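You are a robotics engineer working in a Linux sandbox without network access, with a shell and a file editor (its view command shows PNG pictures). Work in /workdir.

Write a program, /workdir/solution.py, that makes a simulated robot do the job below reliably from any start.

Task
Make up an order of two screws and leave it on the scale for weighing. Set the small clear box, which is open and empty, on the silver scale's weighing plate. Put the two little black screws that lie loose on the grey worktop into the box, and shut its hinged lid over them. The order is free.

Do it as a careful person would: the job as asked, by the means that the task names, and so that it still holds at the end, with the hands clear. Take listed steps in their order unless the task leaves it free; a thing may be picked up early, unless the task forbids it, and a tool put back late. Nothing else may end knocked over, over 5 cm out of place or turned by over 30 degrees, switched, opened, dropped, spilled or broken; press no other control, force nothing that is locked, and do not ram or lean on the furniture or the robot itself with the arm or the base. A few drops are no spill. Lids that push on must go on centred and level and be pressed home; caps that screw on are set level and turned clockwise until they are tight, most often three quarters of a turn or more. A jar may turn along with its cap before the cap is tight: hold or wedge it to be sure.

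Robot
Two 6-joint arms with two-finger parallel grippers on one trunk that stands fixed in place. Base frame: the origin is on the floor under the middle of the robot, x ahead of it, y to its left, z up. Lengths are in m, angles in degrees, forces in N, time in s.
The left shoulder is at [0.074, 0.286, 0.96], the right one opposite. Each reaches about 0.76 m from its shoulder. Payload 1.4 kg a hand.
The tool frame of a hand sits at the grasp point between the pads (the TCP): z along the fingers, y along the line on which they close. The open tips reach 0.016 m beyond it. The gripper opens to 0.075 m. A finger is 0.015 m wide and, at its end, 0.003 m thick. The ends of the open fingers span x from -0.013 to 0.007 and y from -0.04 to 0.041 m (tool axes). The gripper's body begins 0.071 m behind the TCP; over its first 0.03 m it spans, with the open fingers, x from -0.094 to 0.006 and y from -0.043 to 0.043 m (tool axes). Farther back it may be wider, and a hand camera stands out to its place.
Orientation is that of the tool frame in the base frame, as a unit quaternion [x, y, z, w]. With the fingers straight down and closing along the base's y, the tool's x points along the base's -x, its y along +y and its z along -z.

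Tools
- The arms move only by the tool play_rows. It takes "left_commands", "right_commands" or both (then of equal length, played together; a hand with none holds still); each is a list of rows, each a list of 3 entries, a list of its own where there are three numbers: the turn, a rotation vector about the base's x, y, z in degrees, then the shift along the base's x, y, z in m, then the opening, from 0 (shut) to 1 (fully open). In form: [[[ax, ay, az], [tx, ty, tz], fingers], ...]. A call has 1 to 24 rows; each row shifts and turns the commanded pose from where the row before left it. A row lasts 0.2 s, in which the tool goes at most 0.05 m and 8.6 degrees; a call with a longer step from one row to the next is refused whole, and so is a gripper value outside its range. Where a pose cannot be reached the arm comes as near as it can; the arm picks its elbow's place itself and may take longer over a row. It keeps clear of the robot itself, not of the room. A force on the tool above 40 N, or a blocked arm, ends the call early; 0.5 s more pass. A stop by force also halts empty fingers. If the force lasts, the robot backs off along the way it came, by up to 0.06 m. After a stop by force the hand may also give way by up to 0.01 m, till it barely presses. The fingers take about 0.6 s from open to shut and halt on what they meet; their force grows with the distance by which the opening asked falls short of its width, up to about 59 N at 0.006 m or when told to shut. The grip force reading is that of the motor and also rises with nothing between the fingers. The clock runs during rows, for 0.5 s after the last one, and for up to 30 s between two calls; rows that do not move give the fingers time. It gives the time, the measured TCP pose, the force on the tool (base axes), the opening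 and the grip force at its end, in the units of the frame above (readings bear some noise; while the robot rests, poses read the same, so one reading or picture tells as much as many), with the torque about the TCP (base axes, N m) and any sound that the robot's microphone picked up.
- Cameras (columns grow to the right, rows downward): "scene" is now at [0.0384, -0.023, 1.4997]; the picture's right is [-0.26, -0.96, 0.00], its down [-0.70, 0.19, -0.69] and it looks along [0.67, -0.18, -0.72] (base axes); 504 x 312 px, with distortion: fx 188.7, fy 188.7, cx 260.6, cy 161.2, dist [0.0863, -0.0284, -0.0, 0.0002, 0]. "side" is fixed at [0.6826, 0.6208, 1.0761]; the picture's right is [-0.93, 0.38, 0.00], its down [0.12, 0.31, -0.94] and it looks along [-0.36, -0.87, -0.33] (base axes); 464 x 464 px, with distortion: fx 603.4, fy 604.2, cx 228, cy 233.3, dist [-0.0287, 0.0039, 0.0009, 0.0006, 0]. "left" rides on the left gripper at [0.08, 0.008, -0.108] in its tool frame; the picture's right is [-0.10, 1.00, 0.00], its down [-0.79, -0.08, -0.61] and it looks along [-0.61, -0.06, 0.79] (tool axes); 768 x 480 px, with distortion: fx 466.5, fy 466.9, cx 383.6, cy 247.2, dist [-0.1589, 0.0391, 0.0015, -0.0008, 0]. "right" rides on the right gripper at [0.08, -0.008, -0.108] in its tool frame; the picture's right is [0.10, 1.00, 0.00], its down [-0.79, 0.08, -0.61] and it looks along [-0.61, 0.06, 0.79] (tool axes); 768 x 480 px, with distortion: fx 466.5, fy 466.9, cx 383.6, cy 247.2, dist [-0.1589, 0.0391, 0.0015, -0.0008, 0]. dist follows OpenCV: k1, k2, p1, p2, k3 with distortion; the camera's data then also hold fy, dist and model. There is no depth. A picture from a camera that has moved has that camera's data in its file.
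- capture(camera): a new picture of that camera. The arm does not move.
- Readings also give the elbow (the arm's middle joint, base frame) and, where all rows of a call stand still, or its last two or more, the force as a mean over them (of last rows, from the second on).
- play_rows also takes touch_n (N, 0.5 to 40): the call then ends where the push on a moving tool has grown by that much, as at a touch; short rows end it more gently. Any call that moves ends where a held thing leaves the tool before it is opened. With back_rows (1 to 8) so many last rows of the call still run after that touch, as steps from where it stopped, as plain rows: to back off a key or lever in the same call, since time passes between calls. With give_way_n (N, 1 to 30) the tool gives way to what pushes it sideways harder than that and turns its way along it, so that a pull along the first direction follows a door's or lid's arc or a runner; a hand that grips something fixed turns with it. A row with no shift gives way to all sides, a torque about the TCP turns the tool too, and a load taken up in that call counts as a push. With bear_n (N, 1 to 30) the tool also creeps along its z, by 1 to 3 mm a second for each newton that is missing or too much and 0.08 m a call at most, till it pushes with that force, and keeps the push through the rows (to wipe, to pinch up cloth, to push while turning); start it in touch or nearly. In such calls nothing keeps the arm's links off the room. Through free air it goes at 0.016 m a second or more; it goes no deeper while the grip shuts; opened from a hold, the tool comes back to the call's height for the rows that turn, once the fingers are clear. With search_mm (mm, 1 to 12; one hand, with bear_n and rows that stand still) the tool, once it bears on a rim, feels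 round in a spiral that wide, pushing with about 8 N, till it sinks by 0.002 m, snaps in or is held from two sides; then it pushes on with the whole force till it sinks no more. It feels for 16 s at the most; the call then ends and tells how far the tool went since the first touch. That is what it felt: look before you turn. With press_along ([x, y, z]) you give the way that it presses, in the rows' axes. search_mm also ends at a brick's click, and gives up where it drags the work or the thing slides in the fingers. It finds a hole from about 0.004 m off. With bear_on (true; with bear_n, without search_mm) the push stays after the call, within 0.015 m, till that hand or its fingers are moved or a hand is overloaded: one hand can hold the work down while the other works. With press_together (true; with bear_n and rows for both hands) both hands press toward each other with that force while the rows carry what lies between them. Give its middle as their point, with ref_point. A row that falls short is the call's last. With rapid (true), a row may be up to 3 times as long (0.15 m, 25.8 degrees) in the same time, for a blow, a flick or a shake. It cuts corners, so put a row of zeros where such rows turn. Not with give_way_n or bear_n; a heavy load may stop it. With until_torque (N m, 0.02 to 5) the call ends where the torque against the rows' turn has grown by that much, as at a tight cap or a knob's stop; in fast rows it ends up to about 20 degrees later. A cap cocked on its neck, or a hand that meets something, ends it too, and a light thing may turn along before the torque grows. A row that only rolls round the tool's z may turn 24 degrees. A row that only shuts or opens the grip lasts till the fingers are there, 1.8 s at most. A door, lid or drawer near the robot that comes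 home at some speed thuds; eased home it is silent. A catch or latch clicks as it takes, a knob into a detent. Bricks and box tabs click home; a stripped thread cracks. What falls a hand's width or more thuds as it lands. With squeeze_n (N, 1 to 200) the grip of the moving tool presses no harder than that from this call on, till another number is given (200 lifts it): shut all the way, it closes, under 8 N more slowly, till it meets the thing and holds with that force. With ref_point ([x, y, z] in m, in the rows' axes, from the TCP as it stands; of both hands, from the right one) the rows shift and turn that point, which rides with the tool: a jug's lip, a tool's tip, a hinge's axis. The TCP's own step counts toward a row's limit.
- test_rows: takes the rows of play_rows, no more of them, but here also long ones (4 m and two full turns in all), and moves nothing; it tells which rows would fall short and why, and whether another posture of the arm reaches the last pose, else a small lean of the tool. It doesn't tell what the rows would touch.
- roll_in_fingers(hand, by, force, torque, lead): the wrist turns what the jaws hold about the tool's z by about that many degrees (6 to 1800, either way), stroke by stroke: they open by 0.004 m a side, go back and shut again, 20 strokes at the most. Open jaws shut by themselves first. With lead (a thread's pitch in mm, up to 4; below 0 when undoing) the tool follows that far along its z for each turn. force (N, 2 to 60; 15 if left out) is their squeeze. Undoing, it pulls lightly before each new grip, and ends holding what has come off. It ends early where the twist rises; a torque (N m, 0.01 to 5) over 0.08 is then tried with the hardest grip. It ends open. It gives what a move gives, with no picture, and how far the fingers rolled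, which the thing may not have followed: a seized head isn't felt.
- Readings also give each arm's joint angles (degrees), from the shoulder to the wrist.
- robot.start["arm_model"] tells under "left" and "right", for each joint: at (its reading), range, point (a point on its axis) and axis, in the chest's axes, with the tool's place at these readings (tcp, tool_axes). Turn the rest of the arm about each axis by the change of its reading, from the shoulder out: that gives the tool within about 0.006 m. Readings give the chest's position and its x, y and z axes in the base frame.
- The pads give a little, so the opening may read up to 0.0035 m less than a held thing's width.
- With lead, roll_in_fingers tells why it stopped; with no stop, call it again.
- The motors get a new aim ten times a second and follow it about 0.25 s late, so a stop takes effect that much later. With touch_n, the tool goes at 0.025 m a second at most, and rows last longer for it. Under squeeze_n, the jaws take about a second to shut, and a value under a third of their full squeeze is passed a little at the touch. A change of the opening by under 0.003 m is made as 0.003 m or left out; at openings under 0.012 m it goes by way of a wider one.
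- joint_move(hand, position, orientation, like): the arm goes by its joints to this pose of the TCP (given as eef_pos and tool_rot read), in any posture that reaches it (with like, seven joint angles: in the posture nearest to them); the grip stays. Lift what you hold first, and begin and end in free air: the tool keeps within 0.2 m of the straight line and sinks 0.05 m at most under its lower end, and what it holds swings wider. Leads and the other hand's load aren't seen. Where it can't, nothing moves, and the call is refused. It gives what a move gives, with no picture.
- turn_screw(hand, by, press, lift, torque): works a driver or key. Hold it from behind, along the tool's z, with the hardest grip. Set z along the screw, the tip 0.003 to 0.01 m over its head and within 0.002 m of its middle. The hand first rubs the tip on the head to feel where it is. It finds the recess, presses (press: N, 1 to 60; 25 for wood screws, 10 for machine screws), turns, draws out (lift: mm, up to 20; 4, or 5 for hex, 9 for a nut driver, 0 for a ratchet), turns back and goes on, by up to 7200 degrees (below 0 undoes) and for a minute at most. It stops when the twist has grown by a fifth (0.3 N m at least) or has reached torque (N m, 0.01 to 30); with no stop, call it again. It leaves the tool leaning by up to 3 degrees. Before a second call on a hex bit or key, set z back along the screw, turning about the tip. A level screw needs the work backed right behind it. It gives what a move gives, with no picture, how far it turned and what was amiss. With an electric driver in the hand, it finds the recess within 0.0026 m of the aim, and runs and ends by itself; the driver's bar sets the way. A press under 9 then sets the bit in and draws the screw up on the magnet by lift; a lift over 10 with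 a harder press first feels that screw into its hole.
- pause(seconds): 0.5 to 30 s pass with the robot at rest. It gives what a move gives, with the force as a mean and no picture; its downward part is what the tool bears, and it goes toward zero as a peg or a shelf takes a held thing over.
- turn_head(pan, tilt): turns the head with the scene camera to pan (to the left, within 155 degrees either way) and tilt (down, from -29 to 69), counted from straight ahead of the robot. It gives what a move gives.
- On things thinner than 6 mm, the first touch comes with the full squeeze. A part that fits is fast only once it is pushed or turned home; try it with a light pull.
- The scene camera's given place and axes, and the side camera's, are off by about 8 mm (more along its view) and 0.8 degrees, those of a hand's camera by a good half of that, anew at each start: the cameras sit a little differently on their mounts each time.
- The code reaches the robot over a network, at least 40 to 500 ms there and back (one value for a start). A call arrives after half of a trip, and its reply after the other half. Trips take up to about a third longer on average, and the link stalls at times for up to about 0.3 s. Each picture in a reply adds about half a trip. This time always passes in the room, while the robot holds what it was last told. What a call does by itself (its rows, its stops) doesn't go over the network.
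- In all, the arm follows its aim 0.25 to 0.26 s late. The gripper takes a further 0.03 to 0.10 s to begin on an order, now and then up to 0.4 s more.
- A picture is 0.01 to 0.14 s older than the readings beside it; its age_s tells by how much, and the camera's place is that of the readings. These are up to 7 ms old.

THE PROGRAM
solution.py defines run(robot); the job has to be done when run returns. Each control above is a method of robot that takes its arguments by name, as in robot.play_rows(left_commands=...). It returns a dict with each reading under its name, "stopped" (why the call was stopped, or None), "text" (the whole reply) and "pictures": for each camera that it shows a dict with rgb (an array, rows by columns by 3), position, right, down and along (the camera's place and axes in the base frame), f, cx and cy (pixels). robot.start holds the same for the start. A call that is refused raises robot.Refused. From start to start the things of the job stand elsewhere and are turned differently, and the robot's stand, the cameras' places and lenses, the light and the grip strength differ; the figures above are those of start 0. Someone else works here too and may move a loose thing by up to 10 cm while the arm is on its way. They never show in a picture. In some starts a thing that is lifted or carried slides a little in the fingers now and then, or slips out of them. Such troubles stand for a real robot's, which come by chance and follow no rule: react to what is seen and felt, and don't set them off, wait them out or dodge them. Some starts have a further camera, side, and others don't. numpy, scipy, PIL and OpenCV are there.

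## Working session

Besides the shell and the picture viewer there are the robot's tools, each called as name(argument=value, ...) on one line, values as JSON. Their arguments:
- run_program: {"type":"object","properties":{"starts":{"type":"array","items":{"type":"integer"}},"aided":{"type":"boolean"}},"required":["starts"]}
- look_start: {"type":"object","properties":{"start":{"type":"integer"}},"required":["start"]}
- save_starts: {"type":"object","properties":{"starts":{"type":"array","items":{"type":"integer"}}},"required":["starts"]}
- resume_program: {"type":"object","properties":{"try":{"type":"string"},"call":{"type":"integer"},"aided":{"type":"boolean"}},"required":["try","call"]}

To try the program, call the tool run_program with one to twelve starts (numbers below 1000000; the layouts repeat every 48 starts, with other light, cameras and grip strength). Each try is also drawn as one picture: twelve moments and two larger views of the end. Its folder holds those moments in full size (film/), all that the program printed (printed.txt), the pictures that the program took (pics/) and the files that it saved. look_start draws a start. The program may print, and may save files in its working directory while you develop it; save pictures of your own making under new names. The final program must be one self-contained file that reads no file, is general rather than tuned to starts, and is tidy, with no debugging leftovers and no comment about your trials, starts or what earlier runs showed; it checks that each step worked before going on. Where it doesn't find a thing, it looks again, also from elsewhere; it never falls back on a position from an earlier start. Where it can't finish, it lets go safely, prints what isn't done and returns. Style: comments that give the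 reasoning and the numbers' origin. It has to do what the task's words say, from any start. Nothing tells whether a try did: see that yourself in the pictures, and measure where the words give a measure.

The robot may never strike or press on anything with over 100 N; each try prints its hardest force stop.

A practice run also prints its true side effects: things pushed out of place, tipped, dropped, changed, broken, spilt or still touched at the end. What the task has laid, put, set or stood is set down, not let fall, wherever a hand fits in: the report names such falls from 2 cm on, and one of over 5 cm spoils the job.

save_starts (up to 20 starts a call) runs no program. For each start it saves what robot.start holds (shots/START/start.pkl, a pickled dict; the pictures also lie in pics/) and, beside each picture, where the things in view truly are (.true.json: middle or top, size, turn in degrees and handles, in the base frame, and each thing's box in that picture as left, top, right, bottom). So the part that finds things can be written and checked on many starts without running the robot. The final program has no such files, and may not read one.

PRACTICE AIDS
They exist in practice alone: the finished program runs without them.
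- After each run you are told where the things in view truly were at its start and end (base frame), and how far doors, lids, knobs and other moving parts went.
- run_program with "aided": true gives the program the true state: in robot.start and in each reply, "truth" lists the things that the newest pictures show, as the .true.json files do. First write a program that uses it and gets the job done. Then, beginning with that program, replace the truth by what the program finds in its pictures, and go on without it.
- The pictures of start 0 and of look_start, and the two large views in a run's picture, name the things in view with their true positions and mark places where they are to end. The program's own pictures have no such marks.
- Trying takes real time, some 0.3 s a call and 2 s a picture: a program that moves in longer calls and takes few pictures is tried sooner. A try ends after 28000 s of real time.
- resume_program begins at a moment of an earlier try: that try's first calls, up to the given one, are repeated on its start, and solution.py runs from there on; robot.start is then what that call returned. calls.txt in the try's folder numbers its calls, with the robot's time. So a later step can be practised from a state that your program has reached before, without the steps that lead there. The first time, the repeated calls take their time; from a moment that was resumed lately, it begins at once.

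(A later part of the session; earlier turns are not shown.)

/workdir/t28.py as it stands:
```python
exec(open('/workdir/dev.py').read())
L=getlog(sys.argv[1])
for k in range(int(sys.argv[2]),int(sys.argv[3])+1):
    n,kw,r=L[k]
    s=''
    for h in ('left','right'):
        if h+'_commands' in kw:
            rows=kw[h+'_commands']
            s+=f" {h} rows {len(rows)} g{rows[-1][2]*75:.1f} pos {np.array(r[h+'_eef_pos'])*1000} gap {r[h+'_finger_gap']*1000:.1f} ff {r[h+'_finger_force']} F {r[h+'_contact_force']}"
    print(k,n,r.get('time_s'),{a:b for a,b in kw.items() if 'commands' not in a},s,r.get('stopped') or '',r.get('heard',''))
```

```bash
cd /workdir && cat src/d_arm.py src/e_plan.py src/z_tap.py
```

```text
FULL_GAP = 0.075
TAB_REACH, TAB_HEIGHTS = 0.015, TOP + np.array([0.057, 0.154, 0.252])
STRETCHED = 50
FRICTION = np.array([0.22, 0.0, 0.1, 0.3, 0.25, 0.25])
# Tool axes: x, y beyond the pad's face, z.
FINGER_HULL = np.array([(6, 2.5, 16), (-5, 2.5, 16), (6, 4.7, 4), (-16, 4, 5), (6, 6.7, -8), (-24, 6, -7),
                        (6, 11, -20), (-42, 9, -15), (6, 19, -34), (-65, 14, -32), (8, 27, -48), (8, 27, -66),
                        (-100, 20, -55)]) * 1e-3
# Tool axes: x, y, z, radius.
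BODY_HULL = np.array([(x, y, z, 0) for x in (-100, 6) for y in (-45, 45) for z in (-70, -110)]
                     + [(88, 0, -117, 25)]) * 1e-3


class Stuck(Exception):
    """The job can't go on."""


class Setback(Exception):
    """A step went wrong; the job takes stock and tries again."""


class Pose(NamedTuple):
    """Where the fingertips are, how the hand stands (see attitude) and how far it is open."""
    tip: np.ndarray
    heading: float
    lean: float
    bank: float = 0.0
    gap: float = FULL_GAP

    @property
    def tool(self):
        return attitude(self.heading, self.lean, self.bank)

    def shifted(self, by):
        return self._replace(tip=self.tip + by)

    def raised(self, by):
        return self.shifted(by * UP)

    def backed(self, by):
        return self.shifted(-by * self.tool[:, 2])

    def steps_to(self, goal, pace, turn_pace=7.0):
        """Evenly spaced poses from this one (left out) to the goal, all with the goal's gap."""
        turned = norm(turn_of(goal.tool @ self.tool.T))
        count = int(max(norm(goal.tip - self.tip) / pace, turned / turn_pace)) + 1
        return [Pose(*(a + (b - a) * (k + 1) / count for a, b in zip(self[:4], goal)), goal.gap) for k in range(count)]


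def block_distance(points, middle, half):
    return (np.abs(points - middle) - half).max(-1)


def box_distance(box, lid, points):
    """How far points lie outside the box, and outside the space under its lid at that angle."""
    local, (_, out, high) = box.to_local(points), lid_point(lid, LID_WIDTH)
    return np.minimum(block_distance(local, 0, [*BOX_HALF, BOX_HEIGHT]),
                      block_distance(local, [0, (out + HINGE[1]) / 2, 0], [BOX_HALF[0], abs(out - HINGE[1]) / 2, high]))


class Room:
    """What the arms must keep clear of: the worktop, the scale, the cabinet and the box."""

    def __init__(self):
        self.scale = self.cabinet = self.box = None
        self.lid, self.clicked = LID_OPEN, False

    def height_over(self, points, mind_box):
        spare = points[:, 2] - TOP
        if self.scale:
            spare = np.minimum(spare, np.maximum(scale_distance(self.scale, points), points[:, 2] - PLATE))
        if self.box and mind_box:
            spare = np.minimum(spare, box_distance(self.box, self.lid, points) - 0.001)
        return spare

    def before_cabinet(self, points, radii=0.0):
        if self.cabinet is None:
            return np.ones(len(points))
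        face = -self.cabinet.to_local(points)[:, 0] - radii
        from_tab = np.abs(points[:, 2:] - TAB_HEIGHTS).min(1) - radii
        between_tabs = face - TAB_REACH * np.clip(1.6 - from_tab / 0.015, 0, 1)
        return np.maximum(face - TAB_REACH, np.minimum(between_tabs, 0.002))


class Arm:
    """Moves one hand's fingertips to true places, and takes its pictures."""

    def __init__(self, robot, name, room):
        self.robot, self.name, self.room, self.reply = robot, name, room, robot.start
        self.side = 1 if name == "left" else -1
        self.kinematics = Kinematics(robot.start["arm_model"][name], np.array(robot.start["chest position"]))
        self.calibration = Calibration(self.kinematics, robot.start["pictures"][name], *self.reading())
        self.shoulder = self.kinematics.points[0]
        self.aim = self.reading()
        self.lag_errors = np.zeros((2, 6))
        self.offset = np.zeros(3)
        self.load = np.zeros((0, 3))
        self.pose = self.measured()
        self.parking = Pose(np.array([0.28, 0.30 * self.side, 0.96]), 0, 0)

    def reading(self):
        return (np.array(self.reply[self.name + "_eef_pos"]),
                Rotation.from_quat(self.reply[self.name + "_tool_rot"]).as_matrix())

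    def gap(self):
        return self.reply[self.name + "_finger_gap"]

    def squeeze(self):
        return self.reply[self.name + "_finger_force"]

    def measured(self):
        """The hand's true pose, as far as readings and calibration tell it."""
        tcp, tool = self.calibration.true_pose(*self.reading())
        heading, bank, pitch = Rotation.from_matrix(tool * [-1, 1, -1]).as_euler("ZXY", degrees=True)
        return Pose(tcp + tool @ TIP + self.offset, heading, -pitch, bank, self.gap())

    def bearing(self, point):
        """The heading that points from the shoulder to this point."""
        return np.degrees(np.arctan2(*(point - self.shoulder)[1::-1]))

    def joints_for(self, pose):
        return self.calibration.joints_for(pose.tip - self.offset - pose.tool @ TIP, pose.tool)

    def hull(self, pose, joints):
        """Balls (middles and radii) that outline the hand, its load and the wrist."""
        tool, finger = pose.tool, FINGER_HULL + [0, pose.gap / 2, 0]
        local = np.r_[finger, finger * [1, -1, 1], BODY_HULL[:, :3]] - TIP
        radii = np.r_[np.zeros(2 * len(finger)), BODY_HULL[:, 3]] + 0.04 * np.linalg.norm(local, axis=1)
        wrist = pose.tip + tool @ (self.kinematics.tool.T @ (self.kinematics.wrist - self.kinematics.tcp) - TIP)
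        motor = wrist - 0.07 * self.kinematics.links(joints)[4][0] @ self.kinematics.axes[4]
        return (np.r_[np.r_[local, self.load] @ tool.T + pose.tip, [wrist, motor]],
                np.r_[radii, np.zeros(len(self.load)), 0.05, 0.052])

    def spare(self, pose, mind_box=True, grace=0.0):
        """How much room a pose leaves: over the things below, before the cabinet, and in the joints' ranges."""
        joints = self.joints_for(pose)
        points, radii = self.hull(pose, joints)
        limits = np.r_[joints - self.kinematics.range[:, 0], self.kinematics.range[:, 1] - joints]
        return np.array([(self.room.height_over(points + grace * UP, mind_box) - radii).min(),
                         self.room.before_cabinet(points, radii).min(),
                         0.001 * min(limits.min(), (joints[2] - 30) / 2, 3 * (joints[2] - 26))])

    def strain(self, *poses):
        """A cost: nothing with 10 mm and 10 degrees to spare, and steeply more once there is too little."""
        spare = np.min([self.spare(pose, mind_box=False, grace=0.01) for pose in poses], axis=0) / 0.01
        return float(np.sum(3 * np.clip(1 - spare, 0, None) ** 2 + 30 * np.clip(-spare, 0, None)))

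    def lag_limits(self, joints):
        """How far each joint's aim must lie under or over its reading before the joint moves."""
        friction = FRICTION + 0.075 * np.abs(self.kinematics.weight_moments(joints))
        return np.sort([-friction, friction] + self.lag_errors, axis=0)

    def follow(self, goals, pace=0.03, push=False, **options):
        """Take the hand through these poses in straight lines."""
        kinematics = self.kinematics
        joints = kinematics.inverse(*self.reading())
        lag = kinematics.inverse(*self.aim) - joints
        rows, last, swung = [], self.measured(), 0
        for goal in goals:
            for pose in last.steps_to(goal, pace):
                wanted = self.joints_for(pose)
                limits = self.lag_limits(wanted)
                swing = abs(min(wanted[2], STRETCHED) - min(joints[2], STRETCHED))
                lag, joints = np.clip(lag + 6 * (wanted - joints), *limits), wanted
                rows += self.rows_to(*kinematics.forward(joints + lag), pose.gap, swing / 2)
                swung += swing
            last = goal
        self.pose = last
        self.play(rows, **options)
        if not push:
            if swung > 4:
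                self.reply = self.robot.pause(seconds=1.5)
            trailing = joints + lag - kinematics.inverse(*self.reading())
            self.lag_errors += 0.4 * (lag == limits) * np.clip(trailing - limits, -0.6, 0.6)

    def rows_to(self, tcp, tool, gap, slow=0.0):
        shift, rotation = tcp - self.aim[0], turn_of(tool @ self.aim[1].T)
        count = int(max(norm(shift) / 0.049, norm(rotation) / 8.5, slow)) + 1
        self.aim = tcp, tool
        return [[(rotation / count).tolist(), (shift / count).tolist(), float(np.clip(gap / FULL_GAP, 0, 1))]] * count

    def play(self, rows, **options):
        for first in range(0, len(rows), 24):
            self.reply = self.robot.play_rows(**{self.name + "_commands": rows[first:first + 24]}, **options)
            self.room.clicked |= "click" in (self.reply.get("heard") or "")
            if self.reply["stopped"]:
                self.aim = self.reading()
                self.pose = self.measured()._replace(gap=self.pose.gap)
                raise Setback(self.reply["stopped"])

    def settle(self, goal, within=0.0015, pace=0.01):
        """Go to a pose near by, and correct till the fingertips rest within that distance of it."""
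        for _ in range(4):
            self.follow([goal], pace)
            if norm(self.measured().tip - goal.tip) < within:
                break

    def cleared(self, pose, needed):
        """The pose, moved up or back till it has the room needed."""
        for _ in range(40):
            short = self.spare(pose) < needed
            if short[0]:
                pose = pose.raised(0.003)
            elif short[1]:
                pose = pose.shifted(-0.003 * self.room.cabinet.axes[:, 0])
            elif short[2] and self.joints_for(pose)[2] < STRETCHED:
                pose = pose.shifted(-0.003 * ahead(self.bearing(pose.tip)))
            else:
                break
        return pose

    def travel(self, goal, pace=0.03):
        """Go straight to the goal, but bend the way wherever it would come too near to something."""
        start, way = self.measured(), []
        ends = [(end.tip, self.spare(end) - 0.001) for end in (start, goal)]
        for pose in start.steps_to(goal, 0.02):
            # No more room is asked than the ends have, but the height over things grows with the distance from them.
            needed = [spare + [0.5 * norm(pose.tip - tip), 0, 0] for tip, spare in ends]
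            way.append(self.cleared(pose, np.min(needed + [[0.015, 0.015, 0.005]], axis=0)))
        self.follow(way, pace)

    def rise(self, height):
        """Lift the hand straight up, or back where a drawer's tab is over it. Short lifts can stick, so check."""
        start = self.measured()._replace(gap=self.pose.gap)
        if start.tip[2] < height:
            needed = [-1, min(self.spare(start)[1], 0.003) - 0.001, -1]
            way = [self.cleared(pose, needed) for pose in start.steps_to(start.raised(height - start.tip[2]), 0.012)]
            self.follow(way, 0.02)
            if self.measured().tip[2] < height - 0.005:
                self.settle(way[-1], 0.005)

    def grip(self, gap, **options):
        """Open or shut the fingers. A thing that settles between them may end the call; the gap tells the outcome."""
        self.pose = self.pose._replace(gap=gap)
        with suppress(Setback):
            self.play(self.rows_to(*self.aim, gap), **options)

    def holds(self, width):
        """Whether a thing of that width is between the fingers; the pads give by up to 2 mm, and most on hard things."""
        pressing = self.squeeze() > 2 or self.gap() > self.pose.gap + 0.002
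        return pressing and max(0.0008, 0.85 * width - 0.0005) < self.gap() < width + 0.0025

    def picture(self):
        return self.robot.capture(camera=self.name)["pictures"][self.name]


LEANS = {20: 0, 28: 0.1, 12: 0.1, 34: 0.4, 40: 0.9, 45: 1.6}
SCREW_LEANS = (5, 12, 20, 28, 34, 40, 45)
SCREW_TURNS = [(askew, True) for askew in range(-20, 21, 5)] + [(askew, False) for askew in range(-40, 41, 10)]
PAN_HALF = np.array([0.070, 0.070])
PINCH_HEIGHT = 0.006
WALL, LENGTH = 0.0018, 0.062
FOLD_BANK = 30
FOLD_SHIFT = np.array([0.0, 0.013, 0.0])
TOO_COSTLY = 25
SECOND_CARRY = 7


class Plan(NamedTuple):
    cost: float
    arm: Arm = None
    pose: Pose = None
    goal: object = None


def cheapest(plans, strain, limit=TOO_COSTLY):
    """The plan whose own cost and strain add up least; strains are only worked out while they can matter."""
    best = Plan(TOO_COSTLY)
    for plan in sorted(plans, key=lambda p: p.cost):
        if plan.cost >= limit:
            break
        cost = plan.cost + strain(plan, limit - plan.cost)
        if cost < limit:
            best, limit = plan._replace(cost=cost), cost
    return best


def facing(arm, point, direction):
    """Of the two headings along a line, the one that points away from the shoulder."""
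    return arm.bearing(point) + wrap(direction - arm.bearing(point), 180)


def working_strain(arm, pose, *more):
    """The strain of working at a pose, and of the pose 35 mm back from which the hand looks at it."""
    return arm.strain(pose, pose.backed(0.035), *more)


def sideways(arm, pose):
    """A mild cost for a hand that is turned away from its arm's own plane."""
    return (wrap(pose.heading - arm.bearing(pose.tip)) / 90) ** 2


def carried(pose, box, stand):
    """The hand's pose when the box that it holds has gone to its new stand."""
    return pose._replace(tip=stand.to_world(box.to_local(pose.tip)), heading=pose.heading + wrap(stand.yaw - box.yaw))


def box_grips(arm, box):
    """The ways to hold the box: cost, where the fingertips go, heading, opening, and the width held."""
    along, across = facing(arm, box.point, box.yaw), facing(arm, box.point, box.yaw + 90)
    if arm.room.lid > 110:
        for back in (0.003, 0.022):
            yield 40 * back, box.to_world([0, -BOX_HALF[1], PINCH_HEIGHT]) - back * ahead(along), along, 0.02, WALL
        for end in (-BOX_HALF[0], BOX_HALF[0]):
            yield 0.6, box.to_world([end, 0, PINCH_HEIGHT]) - 0.003 * ahead(across), across, 0.02, WALL
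    for back in (0.003, 0.011, 0.018) if ahead(across) @ box.axes[:, 1] < 0 else (0.003,):
        yield 0.6 + 80 * back, box.to_world([0, 0, 0.003]) - back * ahead(across), across, FULL_GAP, LENGTH


def plan_grips(arms, box):
    """All grips on the box that an arm can reach; the goal of each is the width held."""
    plans = []
    for arm in arms:
        for (own_cost, tip, heading, gap, width), (lean, cost) in product(box_grips(arm, box), LEANS.items()):
            pose = Pose(tip, heading, lean, gap=gap)
            plans.append(Plan(own_cost + cost + sideways(arm, pose) + working_strain(arm, pose), arm, pose, width))
    return [plan for plan in plans if plan.cost < TOO_COSTLY]


def plan_carry(grips, box, stand, limit=TOO_COSTLY):
    """The best of these grips for setting the box down; the lean stays, as the box is to stay level."""
    def strain(plan, _):
        down = carried(plan.pose, box, stand)
        return sideways(plan.arm, down) + working_strain(plan.arm, down)
    return cheapest(grips, strain, limit)


def plan_reach(arms, point, gap, heading=None):
    """Bring the fingertips to a point on the plate, as upright as the arm's length allows."""
    plans = [Plan(cost, arm, Pose(point, arm.bearing(point) if heading is None else facing(arm, point, heading), lean, gap=gap))
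             for arm, (lean, cost) in product(arms, LEANS.items())]
    return cheapest(plans, lambda plan, _: working_strain(plan.arm, plan.pose))


def slid(box):
    """Where the box stands once the fingers have pushed its lid upright."""
    return Place(*box.to_world(FOLD_SHIFT), box.yaw)


def fold_pose(level, box, gap):
    """The hand rolled about the tip of the finger at the box's front wall, lifting the one behind the lid."""
    side = np.sign(level.tool[:, 1] @ box.axes[:, 1])
    pose = level._replace(bank=side * FOLD_BANK, gap=gap)
    front = box.to_world([box.to_local(level.tip)[0], -BOX_HALF[1] - 0.001, 0])
    return pose._replace(tip=front + side * pose.tool[:, 1] * gap / 2)


def plan_fold(arms, box, limit=TOO_COSTLY):
    """Take the box's front wall and the open lid's edge, 65 mm apart, between the fingers."""
    middle = box.to_world([0, 0.0155, 0])
    plans = []
    for arm, (lean, cost) in product(arms, LEANS.items()):
        heading = facing(arm, middle, box.yaw)
        pose = Pose(middle - 0.002 * ahead(heading), heading, lean)
        plans.append(Plan(cost + (wrap(heading - arm.bearing(middle)) / 50) ** 2, arm, pose))

    def strain(plan, _):
        folding = fold_pose(plan.pose, slid(box), 0.045)
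        return working_strain(plan.arm, plan.pose, folding, folding.raised(0.03))
    return cheapest(plans, strain, limit)


def on_pan(scale, box, margin):
    corners = scale.to_local(box.to_world(rectangle(BOX_HALF, 0))) - PAN_MIDDLE
    return bool((np.abs(corners[:, :2]) < PAN_HALF - margin).all())


def crowds(box, plan):
    """Whether the open box is within 6 mm of the planned hand, or between its fingertips and its camera."""
    arm, pose = plan.arm, plan.pose
    points, radii = arm.hull(pose, arm.joints_for(pose))
    sight = np.linspace(pose.tip, pose.tip + pose.tool @ (arm.calibration.given_place - TIP), 20)
    distances = box_distance(box, LID_OPEN, np.r_[points, sight])
    return (distances - np.r_[radii, np.zeros(len(sight))]).min() < 0.006


def plan_stand(arms, scale, box, make_way=None):
    """Where on the pan the box should stand: near the middle, and so that all later steps can be reached."""
    grips, stands = plan_grips(arms, box), []
    least = min([TOO_COSTLY] + [grip.cost for grip in grips])
    for x, y in product((0.028, 0.014, 0, -0.012, -0.022, -0.03), (-0.04, -0.028, -0.014, 0, 0.014, 0.028, 0.04)):
        point = scale.to_world(PAN_MIDDLE + [x, y, 0])
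        filling = sum(min(plan_reach([arm], point, 0.016).cost, 8) for arm in arms) / 2
        for stand in (Place(*point, yaw) for yaw in range(0, 360, 15)):
            if on_pan(scale, stand, 0.008) and on_pan(scale, slid(stand), 0.008):
                off = norm((stand.point + slid(stand).point) / 2 - scale.to_world(PAN_MIDDLE))
                stands.append(Plan(least + filling + (off / 0.022) ** 2 + abs(wrap(stand.yaw - box.yaw)) / 200, goal=stand))

    def strain(plan, limit):
        # The box comes to rest up to 5 mm off its aim, so it is tried that much nearer to a hand that needs the way.
        if make_way:
            toward = make_way.pose.tip - plan.goal.point
            if crowds(Place(*plan.goal.point + 0.005 * toward / norm(toward), plan.goal.yaw), make_way):
                return TOO_COSTLY
        folding = plan_fold(arms, plan.goal, limit).cost
        if box.point[2] == TOP:
            folding = min(folding, SECOND_CARRY)
        return folding + plan_carry(grips, box, plan.goal, limit + least - folding).cost - least
    return cheapest(stands, strain)


def screw_grip(screw, heading, lean, endwise):
    """The pose in which the pads' lowest part meets the screw's two ends, or else its head."""
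    back = np.interp(lean, (5, 20, 34, 45), (0.0053, 0.0027, 0.0008, -0.0015))
    point = screw.to_world([0 if endwise else -0.004, 0, 0])
    return Pose(point - back * ahead(heading), heading, lean, gap=0.024 if endwise else 0.02)


def on_target(pose, grip):
    """Whether the pads would meet the screw; the more the hand leans, the narrower they are at the screw's height."""
    miss = (pose.tip - grip.tip) @ turn([0, 0, grip.heading])
    return bool((np.abs(miss) < [np.interp(grip.lean, (5, 28), (0.002, 0.0009)), 0.0025, 0.004]).all())


def plan_screw(arms, screw, misses, box=None, near=None):
    """Take a screw end to end if an arm can, with the fingers' flat ends as level as can be; else by its head."""
    plans = []
    for arm, lean, (askew, endwise) in product(arms, SCREW_LEANS, SCREW_TURNS):
        base = arm.bearing(screw.point) if near is None else near
        heading = base + (askew if screw.upright else wrap(screw.yaw + askew + 90 * endwise - base, 180))
        cost = (lean / 24) ** 2 + 3 * norm(screw.point - arm.shoulder)
        cost += (askew / 14) ** 2 * (1 + lean / 20) if endwise else (askew / 25) ** 2 + 7 - 3 * min(misses, 3)
        plans.append(Plan(cost, arm, screw_grip(screw, heading, lean, endwise), endwise))
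    return cheapest(plans, lambda plan, _: TOO_COSTLY if box and crowds(box, plan) else working_strain(plan.arm, plan.pose))


import pickle, time, os
np.set_printoptions(precision=1, suppress=True, linewidth=200)
TAP = None
class Tap:
    """dev only: records calls; replays the first calls of an earlier try"""
    def __init__(self, robot, replay=None, upto=0):
        global TAP
        TAP = self; self.loud = False
        self.robot, self.log, self.old, self.upto = robot, [], replay, upto
        self.start = replay[0][2] if replay else robot.start
        self.log.append(('start', {}, self.start))
        self.Refused = robot.Refused if robot is not None else KeyError
    def live(self): return len(self.log) > self.upto
    def __getattr__(self, name):
        def call(**kw):
            if not self.live():
                n, _, reply = self.old[len(self.log)]
                assert n == name, (len(self.log), n, name)
            else:
                if self.robot is None: raise EOFError('log ends')
                reply = getattr(self.robot, name)(**kw)
            self.log.append((name, kw, reply))
            if self.live() or self.loud:
                extra = [l for l in reply.get('text', '').split('\n') if 'sound' in l.lower() or 'heard' in l.lower()]
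                if reply.get('stopped') or extra: out(f"#{len(self.log)-1} !!", reply.get('stopped') or '', *extra)
            return reply
        return call
    def save(self): pickle.dump(self.log, open('log.pkl', 'wb'))
def out(*a):
    if TAP.robot is None: print(*a)
    else: print(*a, file=open('notes.txt', 'a'))
def truth_line(tr):
    out = []
    for t in tr or []:
        if t['name'] == 'clear screw box': out.append(f"box {t['centre']} y{t['yaw']:.0f} t{t['tilt']}")
        if t['name'] == 'screw box lid': out.append(f"lid {t['now']}")
        if t['name'] == 'motor screw' and t['yaw'] not in (-70, -115): out.append(f"scr {t['centre']} y{t['yaw']:.0f}")
    return ' | '.join(out)
def ps(p): return f'({p.point[0]:.4f},{p.point[1]:.4f},{p.yaw:.1f}; {p.score:.2f})'
def fmt(x):
    if isinstance(x, Place): return ps(x)
    if isinstance(x, Plan): return f"<{x.cost:.1f} {x.arm and x.arm.name} {fmt(x.pose)} {fmt(x.goal) if x.goal is not None else ''}>"
    if isinstance(x, Pose): return f"{(x.tip * 1000).round()} h{x.heading:.0f} l{x.lean:.0f} b{x.bank:.0f}"
    return str(x)
def note(*a, truth=False):
    if not (TAP.live() or TAP.loud): return
    if a and a[0] == 'SETBACK' and TAP.robot is not None: print(f'#{len(TAP.log)-1}', str(a[1])[:70])
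    if a and isinstance(a[0], Arm):
        arm, r = a[0], a[0].reply; h = arm.name
        a = (a[1], (arm.measured().tip - (a[2].tip if len(a) > 2 else 0)) * 1000, 'F', r[h + '_contact_force'], 'gap', r[h + '_finger_gap'], r[h + '_finger_force'], *a[3:])
    out(f"#{len(TAP.log)-1}", *map(fmt, a), truth_line(TAP.log[-1][2].get('truth')) if truth else '')
def tell(robot, tag='', cam='side'):
    robot.capture(camera=cam); note(tag, truth=True)
def run(robot):
    tap = Tap(robot, pickle.load(open(f'/workdir/runs/{RESUME[0]}/log.pkl', 'rb')), RESUME[1]) if RESUME else Tap(robot)
    try: main(tap)
    finally: tap.save()
```

```bash
cd /workdir && cat nb.sh nn.sh n.sh; ./nb.sh 049_start44 0 400 170 | head -150
```

```text
#!/bin/bash
# nb.sh TRY lo hi : notes without look/hop lines
./nn.sh $1 $2 $3 ${4:-170} | grep -vE "^#[0-9]+ (look|hop|pinch|miss) " | sed 's/ | lid.*//' 
#!/bin/bash
# nn.sh TRY lo hi
sed 's/ F \[[^]]*\]//; s/  */ /g; s/\[ /[/g' /workdir/runs/$1*/notes.txt | cut -c1-${4:-150} | awk -F'[# ]' -v lo=$2 -v hi=$3 '$2>=lo && $2<=hi'
#!/bin/bash
# n.sh TRY PATTERN : short notes
for d in /workdir/runs/$1*; do echo "== $(basename $d)"; grep -E "$2" $d/notes.txt | sed 's/ F \[[^]]*\]//; s/  */ /g' | cut -c1-${3:-140}; done
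#7 tips 0.84 
#14 tips 0.87 
#15 spot_box (0.4083,-0.1514,138.2; 0.71) 
#15 [586, 312, 738, 676, 310, 824] scale (0.5089,-0.0035,-1.4; 0.65) cab (0.6373,-0.0167,-1.3; 0.00) box (0.4083,-0.1514,138.2; 0.71) scr (0.5013,0.1977,-135.0; 0.97) 
#15 stand (0.5269,-0.0039,165.0; 0.00) carry <0.3 left [417. -137. 786.] h-42 l28 b0 0.0018> 
#17 box (0.4089,-0.1516,137.8; 0.68) 150.0 
#19 box (0.4087,-0.1514,137.6; 0.69) 150.0 
#20 down [0. 1.7 -0.8] gap 0.0204 0.1 
#21 shut [0.9 0.5 -0.2] gap 0.0017 56.9 
#24 over pan [0. -4.8 19.9] gap 0.0017 56.8 
#25 down [-1.5 -1. -0.4] gap 0.0017 57.1 
#29 box (0.5267,-0.0044,164.6; 0.62) 150.0 
#29 screw (0.5013,0.1977,-135.0; 0.97) <1.5 left [498. 201. 780.] h-45 l5 b0 True> <1.5 left [498. 201. 780.] h-45 l5 b0 True> local [78. -188.2 -18. ] 
#31 seen (0.5006,0.1985,-145.0; 0.87) 
#35 shut [-1.4 -0.4 1.2] gap 0.0102 40.5 
#42 SETBACK sabotage box [0.536, 0.017, 0.803] y169 t0 | scr [0.339, -0.236, 0.783] y168 | scr [0.516, -0.059, 0.801] y32
#48 inside 
#48 screw (0.5063,-0.0738,30.0; 0.95) <10.1 right [502. -77. 798.] h40 l28 b0 False> <2.3 right [509. -79. 798.] h115 l5 b0 True> local [1.2 72.3 0. ] 
#48 stand (0.5276,0.0241,-150.0; 0.00) carry <0.7 left [528. 12. 804.] h-15 l28 b0 0.0018> 
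#51 box (0.5289,0.0023,166.8; 0.60) 150.0 
#51 inside 
#53 box (0.5274,0.0028,167.6; 0.58) 150.0 
#53 inside 
#54 down [-0.4 0.9 -0.1] gap 0.0197 0.0 
#55 shut [-0.3 1. -0.2] gap 0.0017 57.4 
#58 over pan [2.5 1.8 15.3] gap 0.0017 57.1 
#59 down [0.2 2.3 -0.3] gap 0.0017 56.6 
#63 box (0.5299,0.0285,-150.5; 0.48) 150.0 
#63 inside 
#63 screw (0.5063,-0.0738,30.0; 0.95) <2.3 right [509. -79. 798.] h115 l5 b0 True> <2.3 right [509. -79. 798.] h115 l5 b0 True> local [70.8 77.6 0. ] 
#67 seen None 
#67 SETBACK the screw isn't where it was box [0.536, 0.043, 0.803] y-148 t0 | scr [0.339, -0.236, 0.783] y168
#68 screw (0.4749,0.0022,-80.0; 0.88) <2.2 left [471. 1. 798.] h10 l12 b0 True> <2.2 left [471. 1. 798.] h10 l12 b0 True> local [60.8 -4. 0. ] 
#73 seen (0.4741,0.0030,-80.0; 0.96) 
#79 shut [-0.2 -0.4 1.6] gap 0.0099 42.7 
#84 box (0.5271,0.0294,-149.6; 0.30) 150.0 
#84 SETBACK the box isn't where it was box [0.536, 0.043, 0.803] y-148 t0 | scr [0.339, -0.236, 0.783] y168 | scr [0.526, 0.038, 0.823] y-110
#95 spot_box (0.5413,0.0157,-150.4; 0.43) 
#95 spot_box (0.5413,0.0157,-150.4; 0.43) 
#95 spot_box (0.5389,0.0220,32.4; 0.31) 
#95 spot_box (0.6133,0.1038,83.2; 0.23) 
#95 spot_box (0.5658,0.1078,-89.0; 0.20) 
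#95 spot_box (0.5305,0.0268,-149.8; 0.43) 
#95 spot_box (0.6396,0.0588,85.7; 0.29) 
#95 spot_box (0.5318,0.0253,31.0; 0.28) 
#95 spot_box (0.5550,-0.0112,39.5; 0.24) 
#95 spot_box (0.4278,-0.0588,-1.4; 0.23) 
#98 spot_box (0.5450,0.0394,-148.6; 0.47) 
#98 spot_box (0.5448,0.0392,-149.4; 0.47) 
#98 spot_box (0.5444,0.0388,30.4; 0.36) 
#98 spot_box (0.5991,0.0653,164.6; 0.30) 
#98 spot_box (0.5684,0.0654,119.5; 0.21) 
#98 spot_box (0.5299,0.0283,-150.6; 0.71) 
#100 box (0.5298,0.0287,-150.6; 0.66) 150.0 
#100 inside 
#103 inside 
#103 screw (0.4724,0.0030,-80.0; 0.90) <1.9 left [468. 2. 798.] h10 l12 b0 True> <1.9 left [468. 2. 798.] h10 l12 b0 True> local [62.7 -5.7 0. ] 
#105 seen (0.4723,0.0029,-80.0; 0.96) 
#109 shut [-0.4 -2.7 1.5] gap 0.0105 6.5 
#114 box (0.5306,0.0266,-149.8; 0.34) 150.0 
#114 SETBACK the box isn't where it was box [0.536, 0.043, 0.803] y-148 t0 | scr [0.339, -0.236, 0.783] y168 | scr [0.526, 0.037, 0.825] y-113
#124 spot_box (0.5415,0.0161,-150.9; 0.44) 
#124 spot_box (0.5387,0.0215,26.8; 0.30) 
#124 spot_box (0.5419,0.0159,30.0; 0.30) 
#124 spot_box (0.5415,0.0171,38.2; 0.28) 
#124 spot_box (0.6126,0.1062,86.6; 0.22) 
#124 spot_box (0.5303,0.0267,-149.5; 0.45) 
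#124 spot_box (0.5304,0.0267,-149.7; 0.45) 
#124 spot_box (0.5317,0.0255,33.1; 0.30) 
#124 spot_box (0.4283,-0.0593,-1.4; 0.27) 
#124 spot_box (0.6399,0.0571,84.0; 0.25) 
#128 spot_box (0.5446,0.0389,-149.7; 0.51) 
#128 spot_box (0.5445,0.0390,-149.7; 0.51) 
#128 spot_box (0.5448,0.0390,29.7; 0.41) 
#128 spot_box (0.5991,0.0661,166.2; 0.29) 
#128 spot_box (0.5327,0.1142,178.0; 0.25) 
#128 spot_box (0.5295,0.0281,-150.7; 0.78) 
#130 box (0.5292,0.0288,-150.4; 0.62) 150.0 
#130 inside 
#133 inside 
#133 screw (0.4721,0.0032,-80.0; 0.91) <1.9 left [468. 2. 798.] h10 l12 b0 True> <1.9 left [468. 2. 798.] h10 l12 b0 True> local [62.3 -5.9 0. ] 
#135 seen (0.4720,0.0030,-85.0; 0.97) 
#139 shut [0.4 -2.9 1.3] gap 0.0099 43.1 
#144 box (0.5310,0.0268,-149.8; 0.39) 150.0 
#144 inside 
#147 in [3. -1.8 8.3] gap 0.0105 7.8 
#151 box (0.5310,0.0267,-150.2; 0.36) 150.0 
#151 inside (0.5232,0.0118,-125.0; 0.73) 
#154 box (0.5289,0.0287,-150.4; 0.64) 150.0 
#154 inside (0.5218,0.0113,-125.0; 0.82) 
#157 inside (0.5234,0.0119,-125.0; 0.83) 
#161 inside 
#165 inside (0.5222,0.0126,-100.0; 0.89) 
#168 inside (0.5223,0.0114,-125.0; 0.84) 
#170 inside (0.5229,0.0126,-125.0; 0.91) 
#173 inside (0.5210,0.0124,-125.0; 0.85) 
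#175 inside 
#178 inside (0.5221,0.0121,-125.0; 0.93) 
#181 inside (0.5216,0.0131,-100.0; 0.85) 
#184 inside 
#186 inside (0.5223,0.0126,-125.0; 0.87) 
#189 inside (0.5218,0.0121,50.0; 0.87) 
#192 inside (0.5257,0.0185,60.0; 0.85) 
#195 inside 
#197 inside (0.5219,0.0131,-100.0; 0.82) 
#199 inside 
#202 inside (0.5222,0.0118,-130.0; 0.91) 
#204 inside 
#207 inside (0.5202,0.0124,-125.0; 0.85) 
#210 inside (0.5218,0.0142,-140.0; 0.84) 
#213 inside 
#215 inside 
#217 inside 
#220 inside 
#220 screw (0.3239,-0.2451,170.0; 0.91) <1.0 right [323. -250. 780.] h80 l5 b0 True> <1.0 right [323. -250. 780.] h80 l5 b0 True> local [313.5 136.9 -18. ] 
#222 seen (0.3237,-0.2455,165.0; 0.94) 
#226 shut [-3.2 2. 1.8] gap 0.0105 8.0 
#230 box (0.5291,0.0289,-149.7; 0.68) 150.0 
#230 inside (0.5231,0.0127,-125.0; 0.89) 
#232 !! stopped in row 3 (right hand): the held thing left the tool; the commanded pose is now the measured one
#232 SETBACK stopped in row 3 (right hand): the held thing left the tool; the commanded pose is now the measured one box [0.54, 0.046, 0.803] y-148 t0 | scr [0.548, 0.058
#238 box (0.5336,0.0323,-149.6; 0.65) 150.0 
#238 inside (0.5427,0.0436,130.0; 0.88) (0.5277,0.0174,-145.0; 0.82) 
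#238 faint 
#238 fold <0.9 right [540. 18. 798.] h30 l34 b0 > 
#240 box (0.5334,0.0319,-149.2; 0.64) 150.0 
#240 inside (0.5430,0.0438,125.0; 0.93) (0.5276,0.0174,-145.0; 0.83) 
#243 down [-0.3 -1.1 1.8] gap 0.0751 0.1 
#245 upright [0.8 -0.2 1.6] gap 0.0391 0.1 
#247 fold 0.062 [-3.2 3.9 3.4] gap 0.0598 0.1 
#248 fold 0.052 [0.1 -2.6 4.1] gap 0.0507 0.1 
#249 fold 0.044 [-0.3 -0.5 4. ] gap 0.0445 0.1 
#250 fold 0.036 [-1.3 -0.4 3.4] gap 0.0354 0.0 
#251 !! heard: click
#251 fold 0.028 [-0. 1.1 3.4] gap 0.0262 0.1 
#255 box (0.5453,0.0174,-148.3; 0.62) 0 
#255 inside 
```

```bash
cd /workdir && ./nb.sh 049_start33 105 135 190; cat exp/s1.py
```

```text
#106 box (0.5321,0.0248,-149.2; 0.60) 150.0 
#106 inside (0.5209,0.0187,35.0; 0.89) 
#108 in [0.9 1. -1. ] gap 0.0106 6.7 
#112 box (0.5366,0.0259,-147.7; 0.55) 150.0 
#112 inside (0.5452,0.0342,-120.0; 0.90) (0.5247,0.0197,35.0; 0.88) 
#112 fold <0.6 right [543. 12. 798.] h32 l34 b0 > 
#115 box (0.5363,0.0274,-148.4; 0.62) 150.0 
#115 inside (0.5455,0.0361,-125.0; 0.94) (0.5238,0.0201,25.0; 0.86) 
#117 down [0.3 -1. 1.8] gap 0.0749 0.1 
#119 upright [0.7 -0.5 1.7] gap 0.0663 1.9 
#121 !! stopped in row 4 (right hand): the held thing left the tool; the commanded pose is now the measured one heard: click
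#121 SETBACK stopped in row 4 (right hand): the held thing left the tool; the commanded pose is now the measured one box [0.55, 0.022, 0.803] y-149 t0 | scr [0.563, 0.026, 0.804] y-132 | scr
#122 fold <0.6 right [550. 2. 798.] h32 l34 b0 > 
#124 box (0.5448,0.0207,-149.0; 0.51) 0 
#124 inside 
class Sab(Job):
    done = False
    def drop_screw(self):
        if self.done or self.lifted < WHICH: return Job.drop_screw(self)
        self.done = True
        arm, room = self.arm, self.room
        arm.rise(self.held.grip.tip[2] + 0.024)
        drop = plan_reach([arm], room.box.to_world(self.where), arm.pose.gap).pose
        drop = arm.cleared(drop, [0.005, -1, -1]); arm.travel(drop.raised(0.015), 0.025); arm.settle(drop, 0.002)
        arm.grip(0.016, squeeze_n=200); self.robot.pause(seconds=1.5)
        r = self.robot.capture(camera=arm.name)
        tr = r.get('truth') or []
        b = [t for t in tr if t['name'] == 'clear screw box']
        if b:
            B = Place(*b[0]['centre'][:2], PLATE, b[0]['yaw'])
            print('aim', np.array(self.where) * 1000, 'fell', [(B.to_local(t['centre']) * 1000).round().tolist() for t in tr if t['name'] == 'motor screw' and norm(B.point - t['centre']) < 0.15])
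        self.expected_screw = np.r_[arm.measured().tip[:2], TOP]
        raise Setback('sabotage')
WHICH = 1
SPOTS = [(0, 0.06, 0.008), (0.04, 0.03, 0.008), (0.04, 0.0, 0.008), (-0.01, -0.026, 0.008), (-0.04, 0.03, 0.008), (-0.04, 0.0, 0.008)]
def main(robot):
    j = Sab(robot)
    j.where = SPOTS[int(abs(robot.start['left_eef_pos'][0]) * 1e4) % len(SPOTS)]
    try: j.work()
    except (Stuck, robot.Refused) as e: print('STUCK', e, j.left_to_do())
    for arm in j.arms:
        with suppress(Setback): j.park(arm)
```

```bash
cd /workdir && cat pv.py; python3 pv.py 049_start44 2 0.8 84 100 144 230; python3 t28.py 049_start44 224 238; python3 t28.py 049_start33 114 124
```

```text
exec(open('/workdir/dev.py').read())
L=getlog(sys.argv[1]); ks=[int(k) for k in sys.argv[4:]] or [k for k,e in enumerate(L) if e[0]=='capture']
mont([pic(L,k) for k in ks],'/workdir/v/a.png',int(sys.argv[2]),float(sys.argv[3]),ks)
224 play_rows 511.0 {}  right rows 6 g24.0 pos [ 337.9 -230.1  797.6] gap 23.5 ff 0.0 F [0.0, -0.5, 5.3]  
225 capture None {'camera': 'right'}   
226 play_rows 515.2 {'squeeze_n': 4}  right rows 1 g7.5 pos [ 334.3 -229.8  797.1] gap 10.5 ff 8.0 F [-1.9, -0.9, 6.0]  
227 play_rows 516.4 {}  right rows 2 g7.5 pos [ 332.8 -230.1  819.7] gap 10.5 ff 7.2 F [1.3, 0.7, -2.7]  
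228 play_rows 521.4 {}  right rows 21 g7.5 pos [536.6  60.7 846.6] gap 10.5 ff 7.7 F [-3.8, -4.7, -0.1]  
229 pause 523.6 {'seconds': 1.5}   
230 capture None {'camera': 'right'}   
231 play_rows 526.7 {}  right rows 1 g7.5 pos [537.7  60.1 843.5] gap 10.5 ff 7.2 F [-0.2, -0.6, 1.7]  
232 play_rows 528.5 {}  right rows 3 g7.5 pos [540.9  62.6 830.1] gap 7.5 ff 0.3 F [-7.2, -5.7, -0.5] stopped in row 3 (right hand): the held thing left the tool; the commanded pose is now the measured one 
233 play_rows 529.5 {'squeeze_n': 200}  right rows 1 g12.5 pos [539.9  62.2 830.8] gap 12.6 ff 0.1 F [-4.8, -3.3, -0.5]  
234 play_rows 531.2 {}  right rows 5 g12.5 pos [538.9  61.2 869.8] gap 12.6 ff 0.1 F [-1.7, -1.8, -0.9]  
235 pause 533.5 {'seconds': 1.5}   
236 play_rows 535.4 {}  right rows 6 g75.0 pos [513.8  27.8 861.9] gap 75.1 ff 0.0 F [7.7, 5.6, -0.2]  
237 pause 537.7 {'seconds': 1.5}   
238 capture None {'camera': 'right'}   
114 play_rows 222.2 {}  right rows 21 g75.0 pos [528.    4.5 858.4] gap 74.9 ff 0.3 F [-7.3, -5.3, 0.2]  
115 capture None {'camera': 'right'}   
116 play_rows 225.0 {}  right rows 3 g75.0 pos [548.6  22.8 851.4] gap 74.9 ff 0.0 F [-10.5, -8.4, -1.0]  
117 play_rows 226.5 {}  right rows 4 g75.0 pos [548.9  20.  823.3] gap 74.9 ff 0.1 F [0.2, 0.7, 1.7]  
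118 play_rows 227.9 {'squeeze_n': 2}  right rows 1 g60.0 pos [549.2  20.5 823.2] gap 66.3 ff 2.3 F [0.7, -0.4, 3.4]  
119 play_rows 228.9 {}  right rows 1 g40.0 pos [549.2  20.5 823.2] gap 66.3 ff 1.9 F [-1.1, 0.8, 4.4]  
120 play_rows 229.9 {}  right rows 1 g60.0 pos [549.2  20.5 823.1] gap 66.3 ff 2.1 F [-1.1, -0.3, 3.0]  
121 play_rows 231.5 {}  right rows 5 g62.0 pos [547.   24.8 836.2] gap 62.0 ff 0.1 F [2.0, 0.2, 1.4] stopped in row 4 (right hand): the held thing left the tool; the commanded pose is now the measured one click
122 play_rows 232.7 {}  right rows 2 g62.0 pos [547.9  25.3 859.1] gap 62.0 ff 0.1 F [1.6, -0.5, -2.2]  
123 play_rows 234.3 {}  right rows 4 g75.0 pos [534.2  -5.6 857.8] gap 74.9 ff 0.1 F [8.9, 6.1, -0.7]  
124 capture None {'camera': 'right'}   
```

View /workdir/v/a.png

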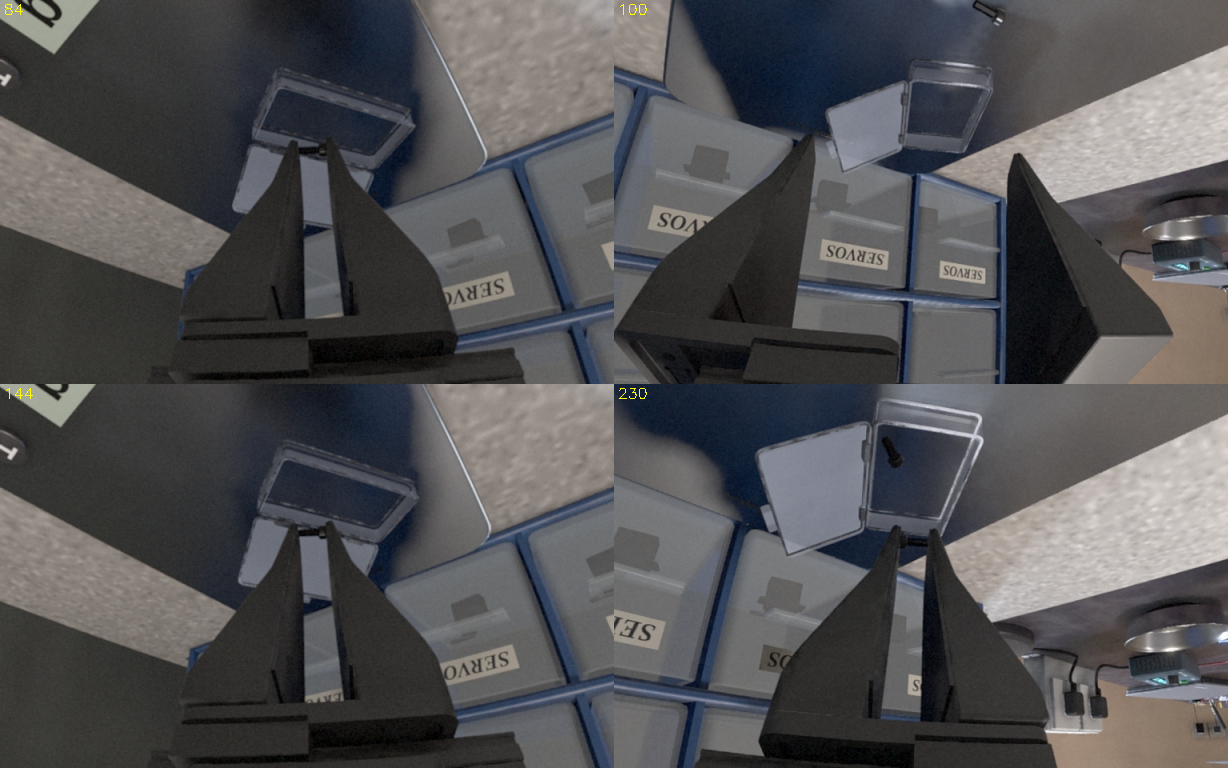

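```bash
cd /workdir && for d in runs/04* runs/03*; do g=$(grep -h " upright " $d/notes.txt 2>/dev/null | sed 's/.*gap //' | tr '\n' ';'); c=$(grep -c click $d/notes.txt 2>/dev/null); f=$(grep -h "click" -A1 $d/notes.txt 2>/dev/null| grep -o "fold 0\.[0-9]*" | head -1); [ -n "$g" ] && echo "$(basename $d) $g $f"; done | column -c 200; echo; grep -hE "^#[0-9]+ box \(" runs/04*/notes.txt | sed 's/.*; //; s/).*//' | sort -n | head -40 | tr '\n' ' '
```

```text
0.05 0.06 0.07 0.09 0.10 0.11 0.12 0.12 0.13 0.14 0.16 0.17 0.17 0.17 0.17 0.17 0.18 0.18 0.19 0.19 0.19 0.19 0.20 0.21 0.21 0.22 0.24 0.25 0.30 0.34 0.34 0.36 0.39 0.42 0.43 0.43 0.43 0.44 0.44 0.44 bash: column: command not found
```

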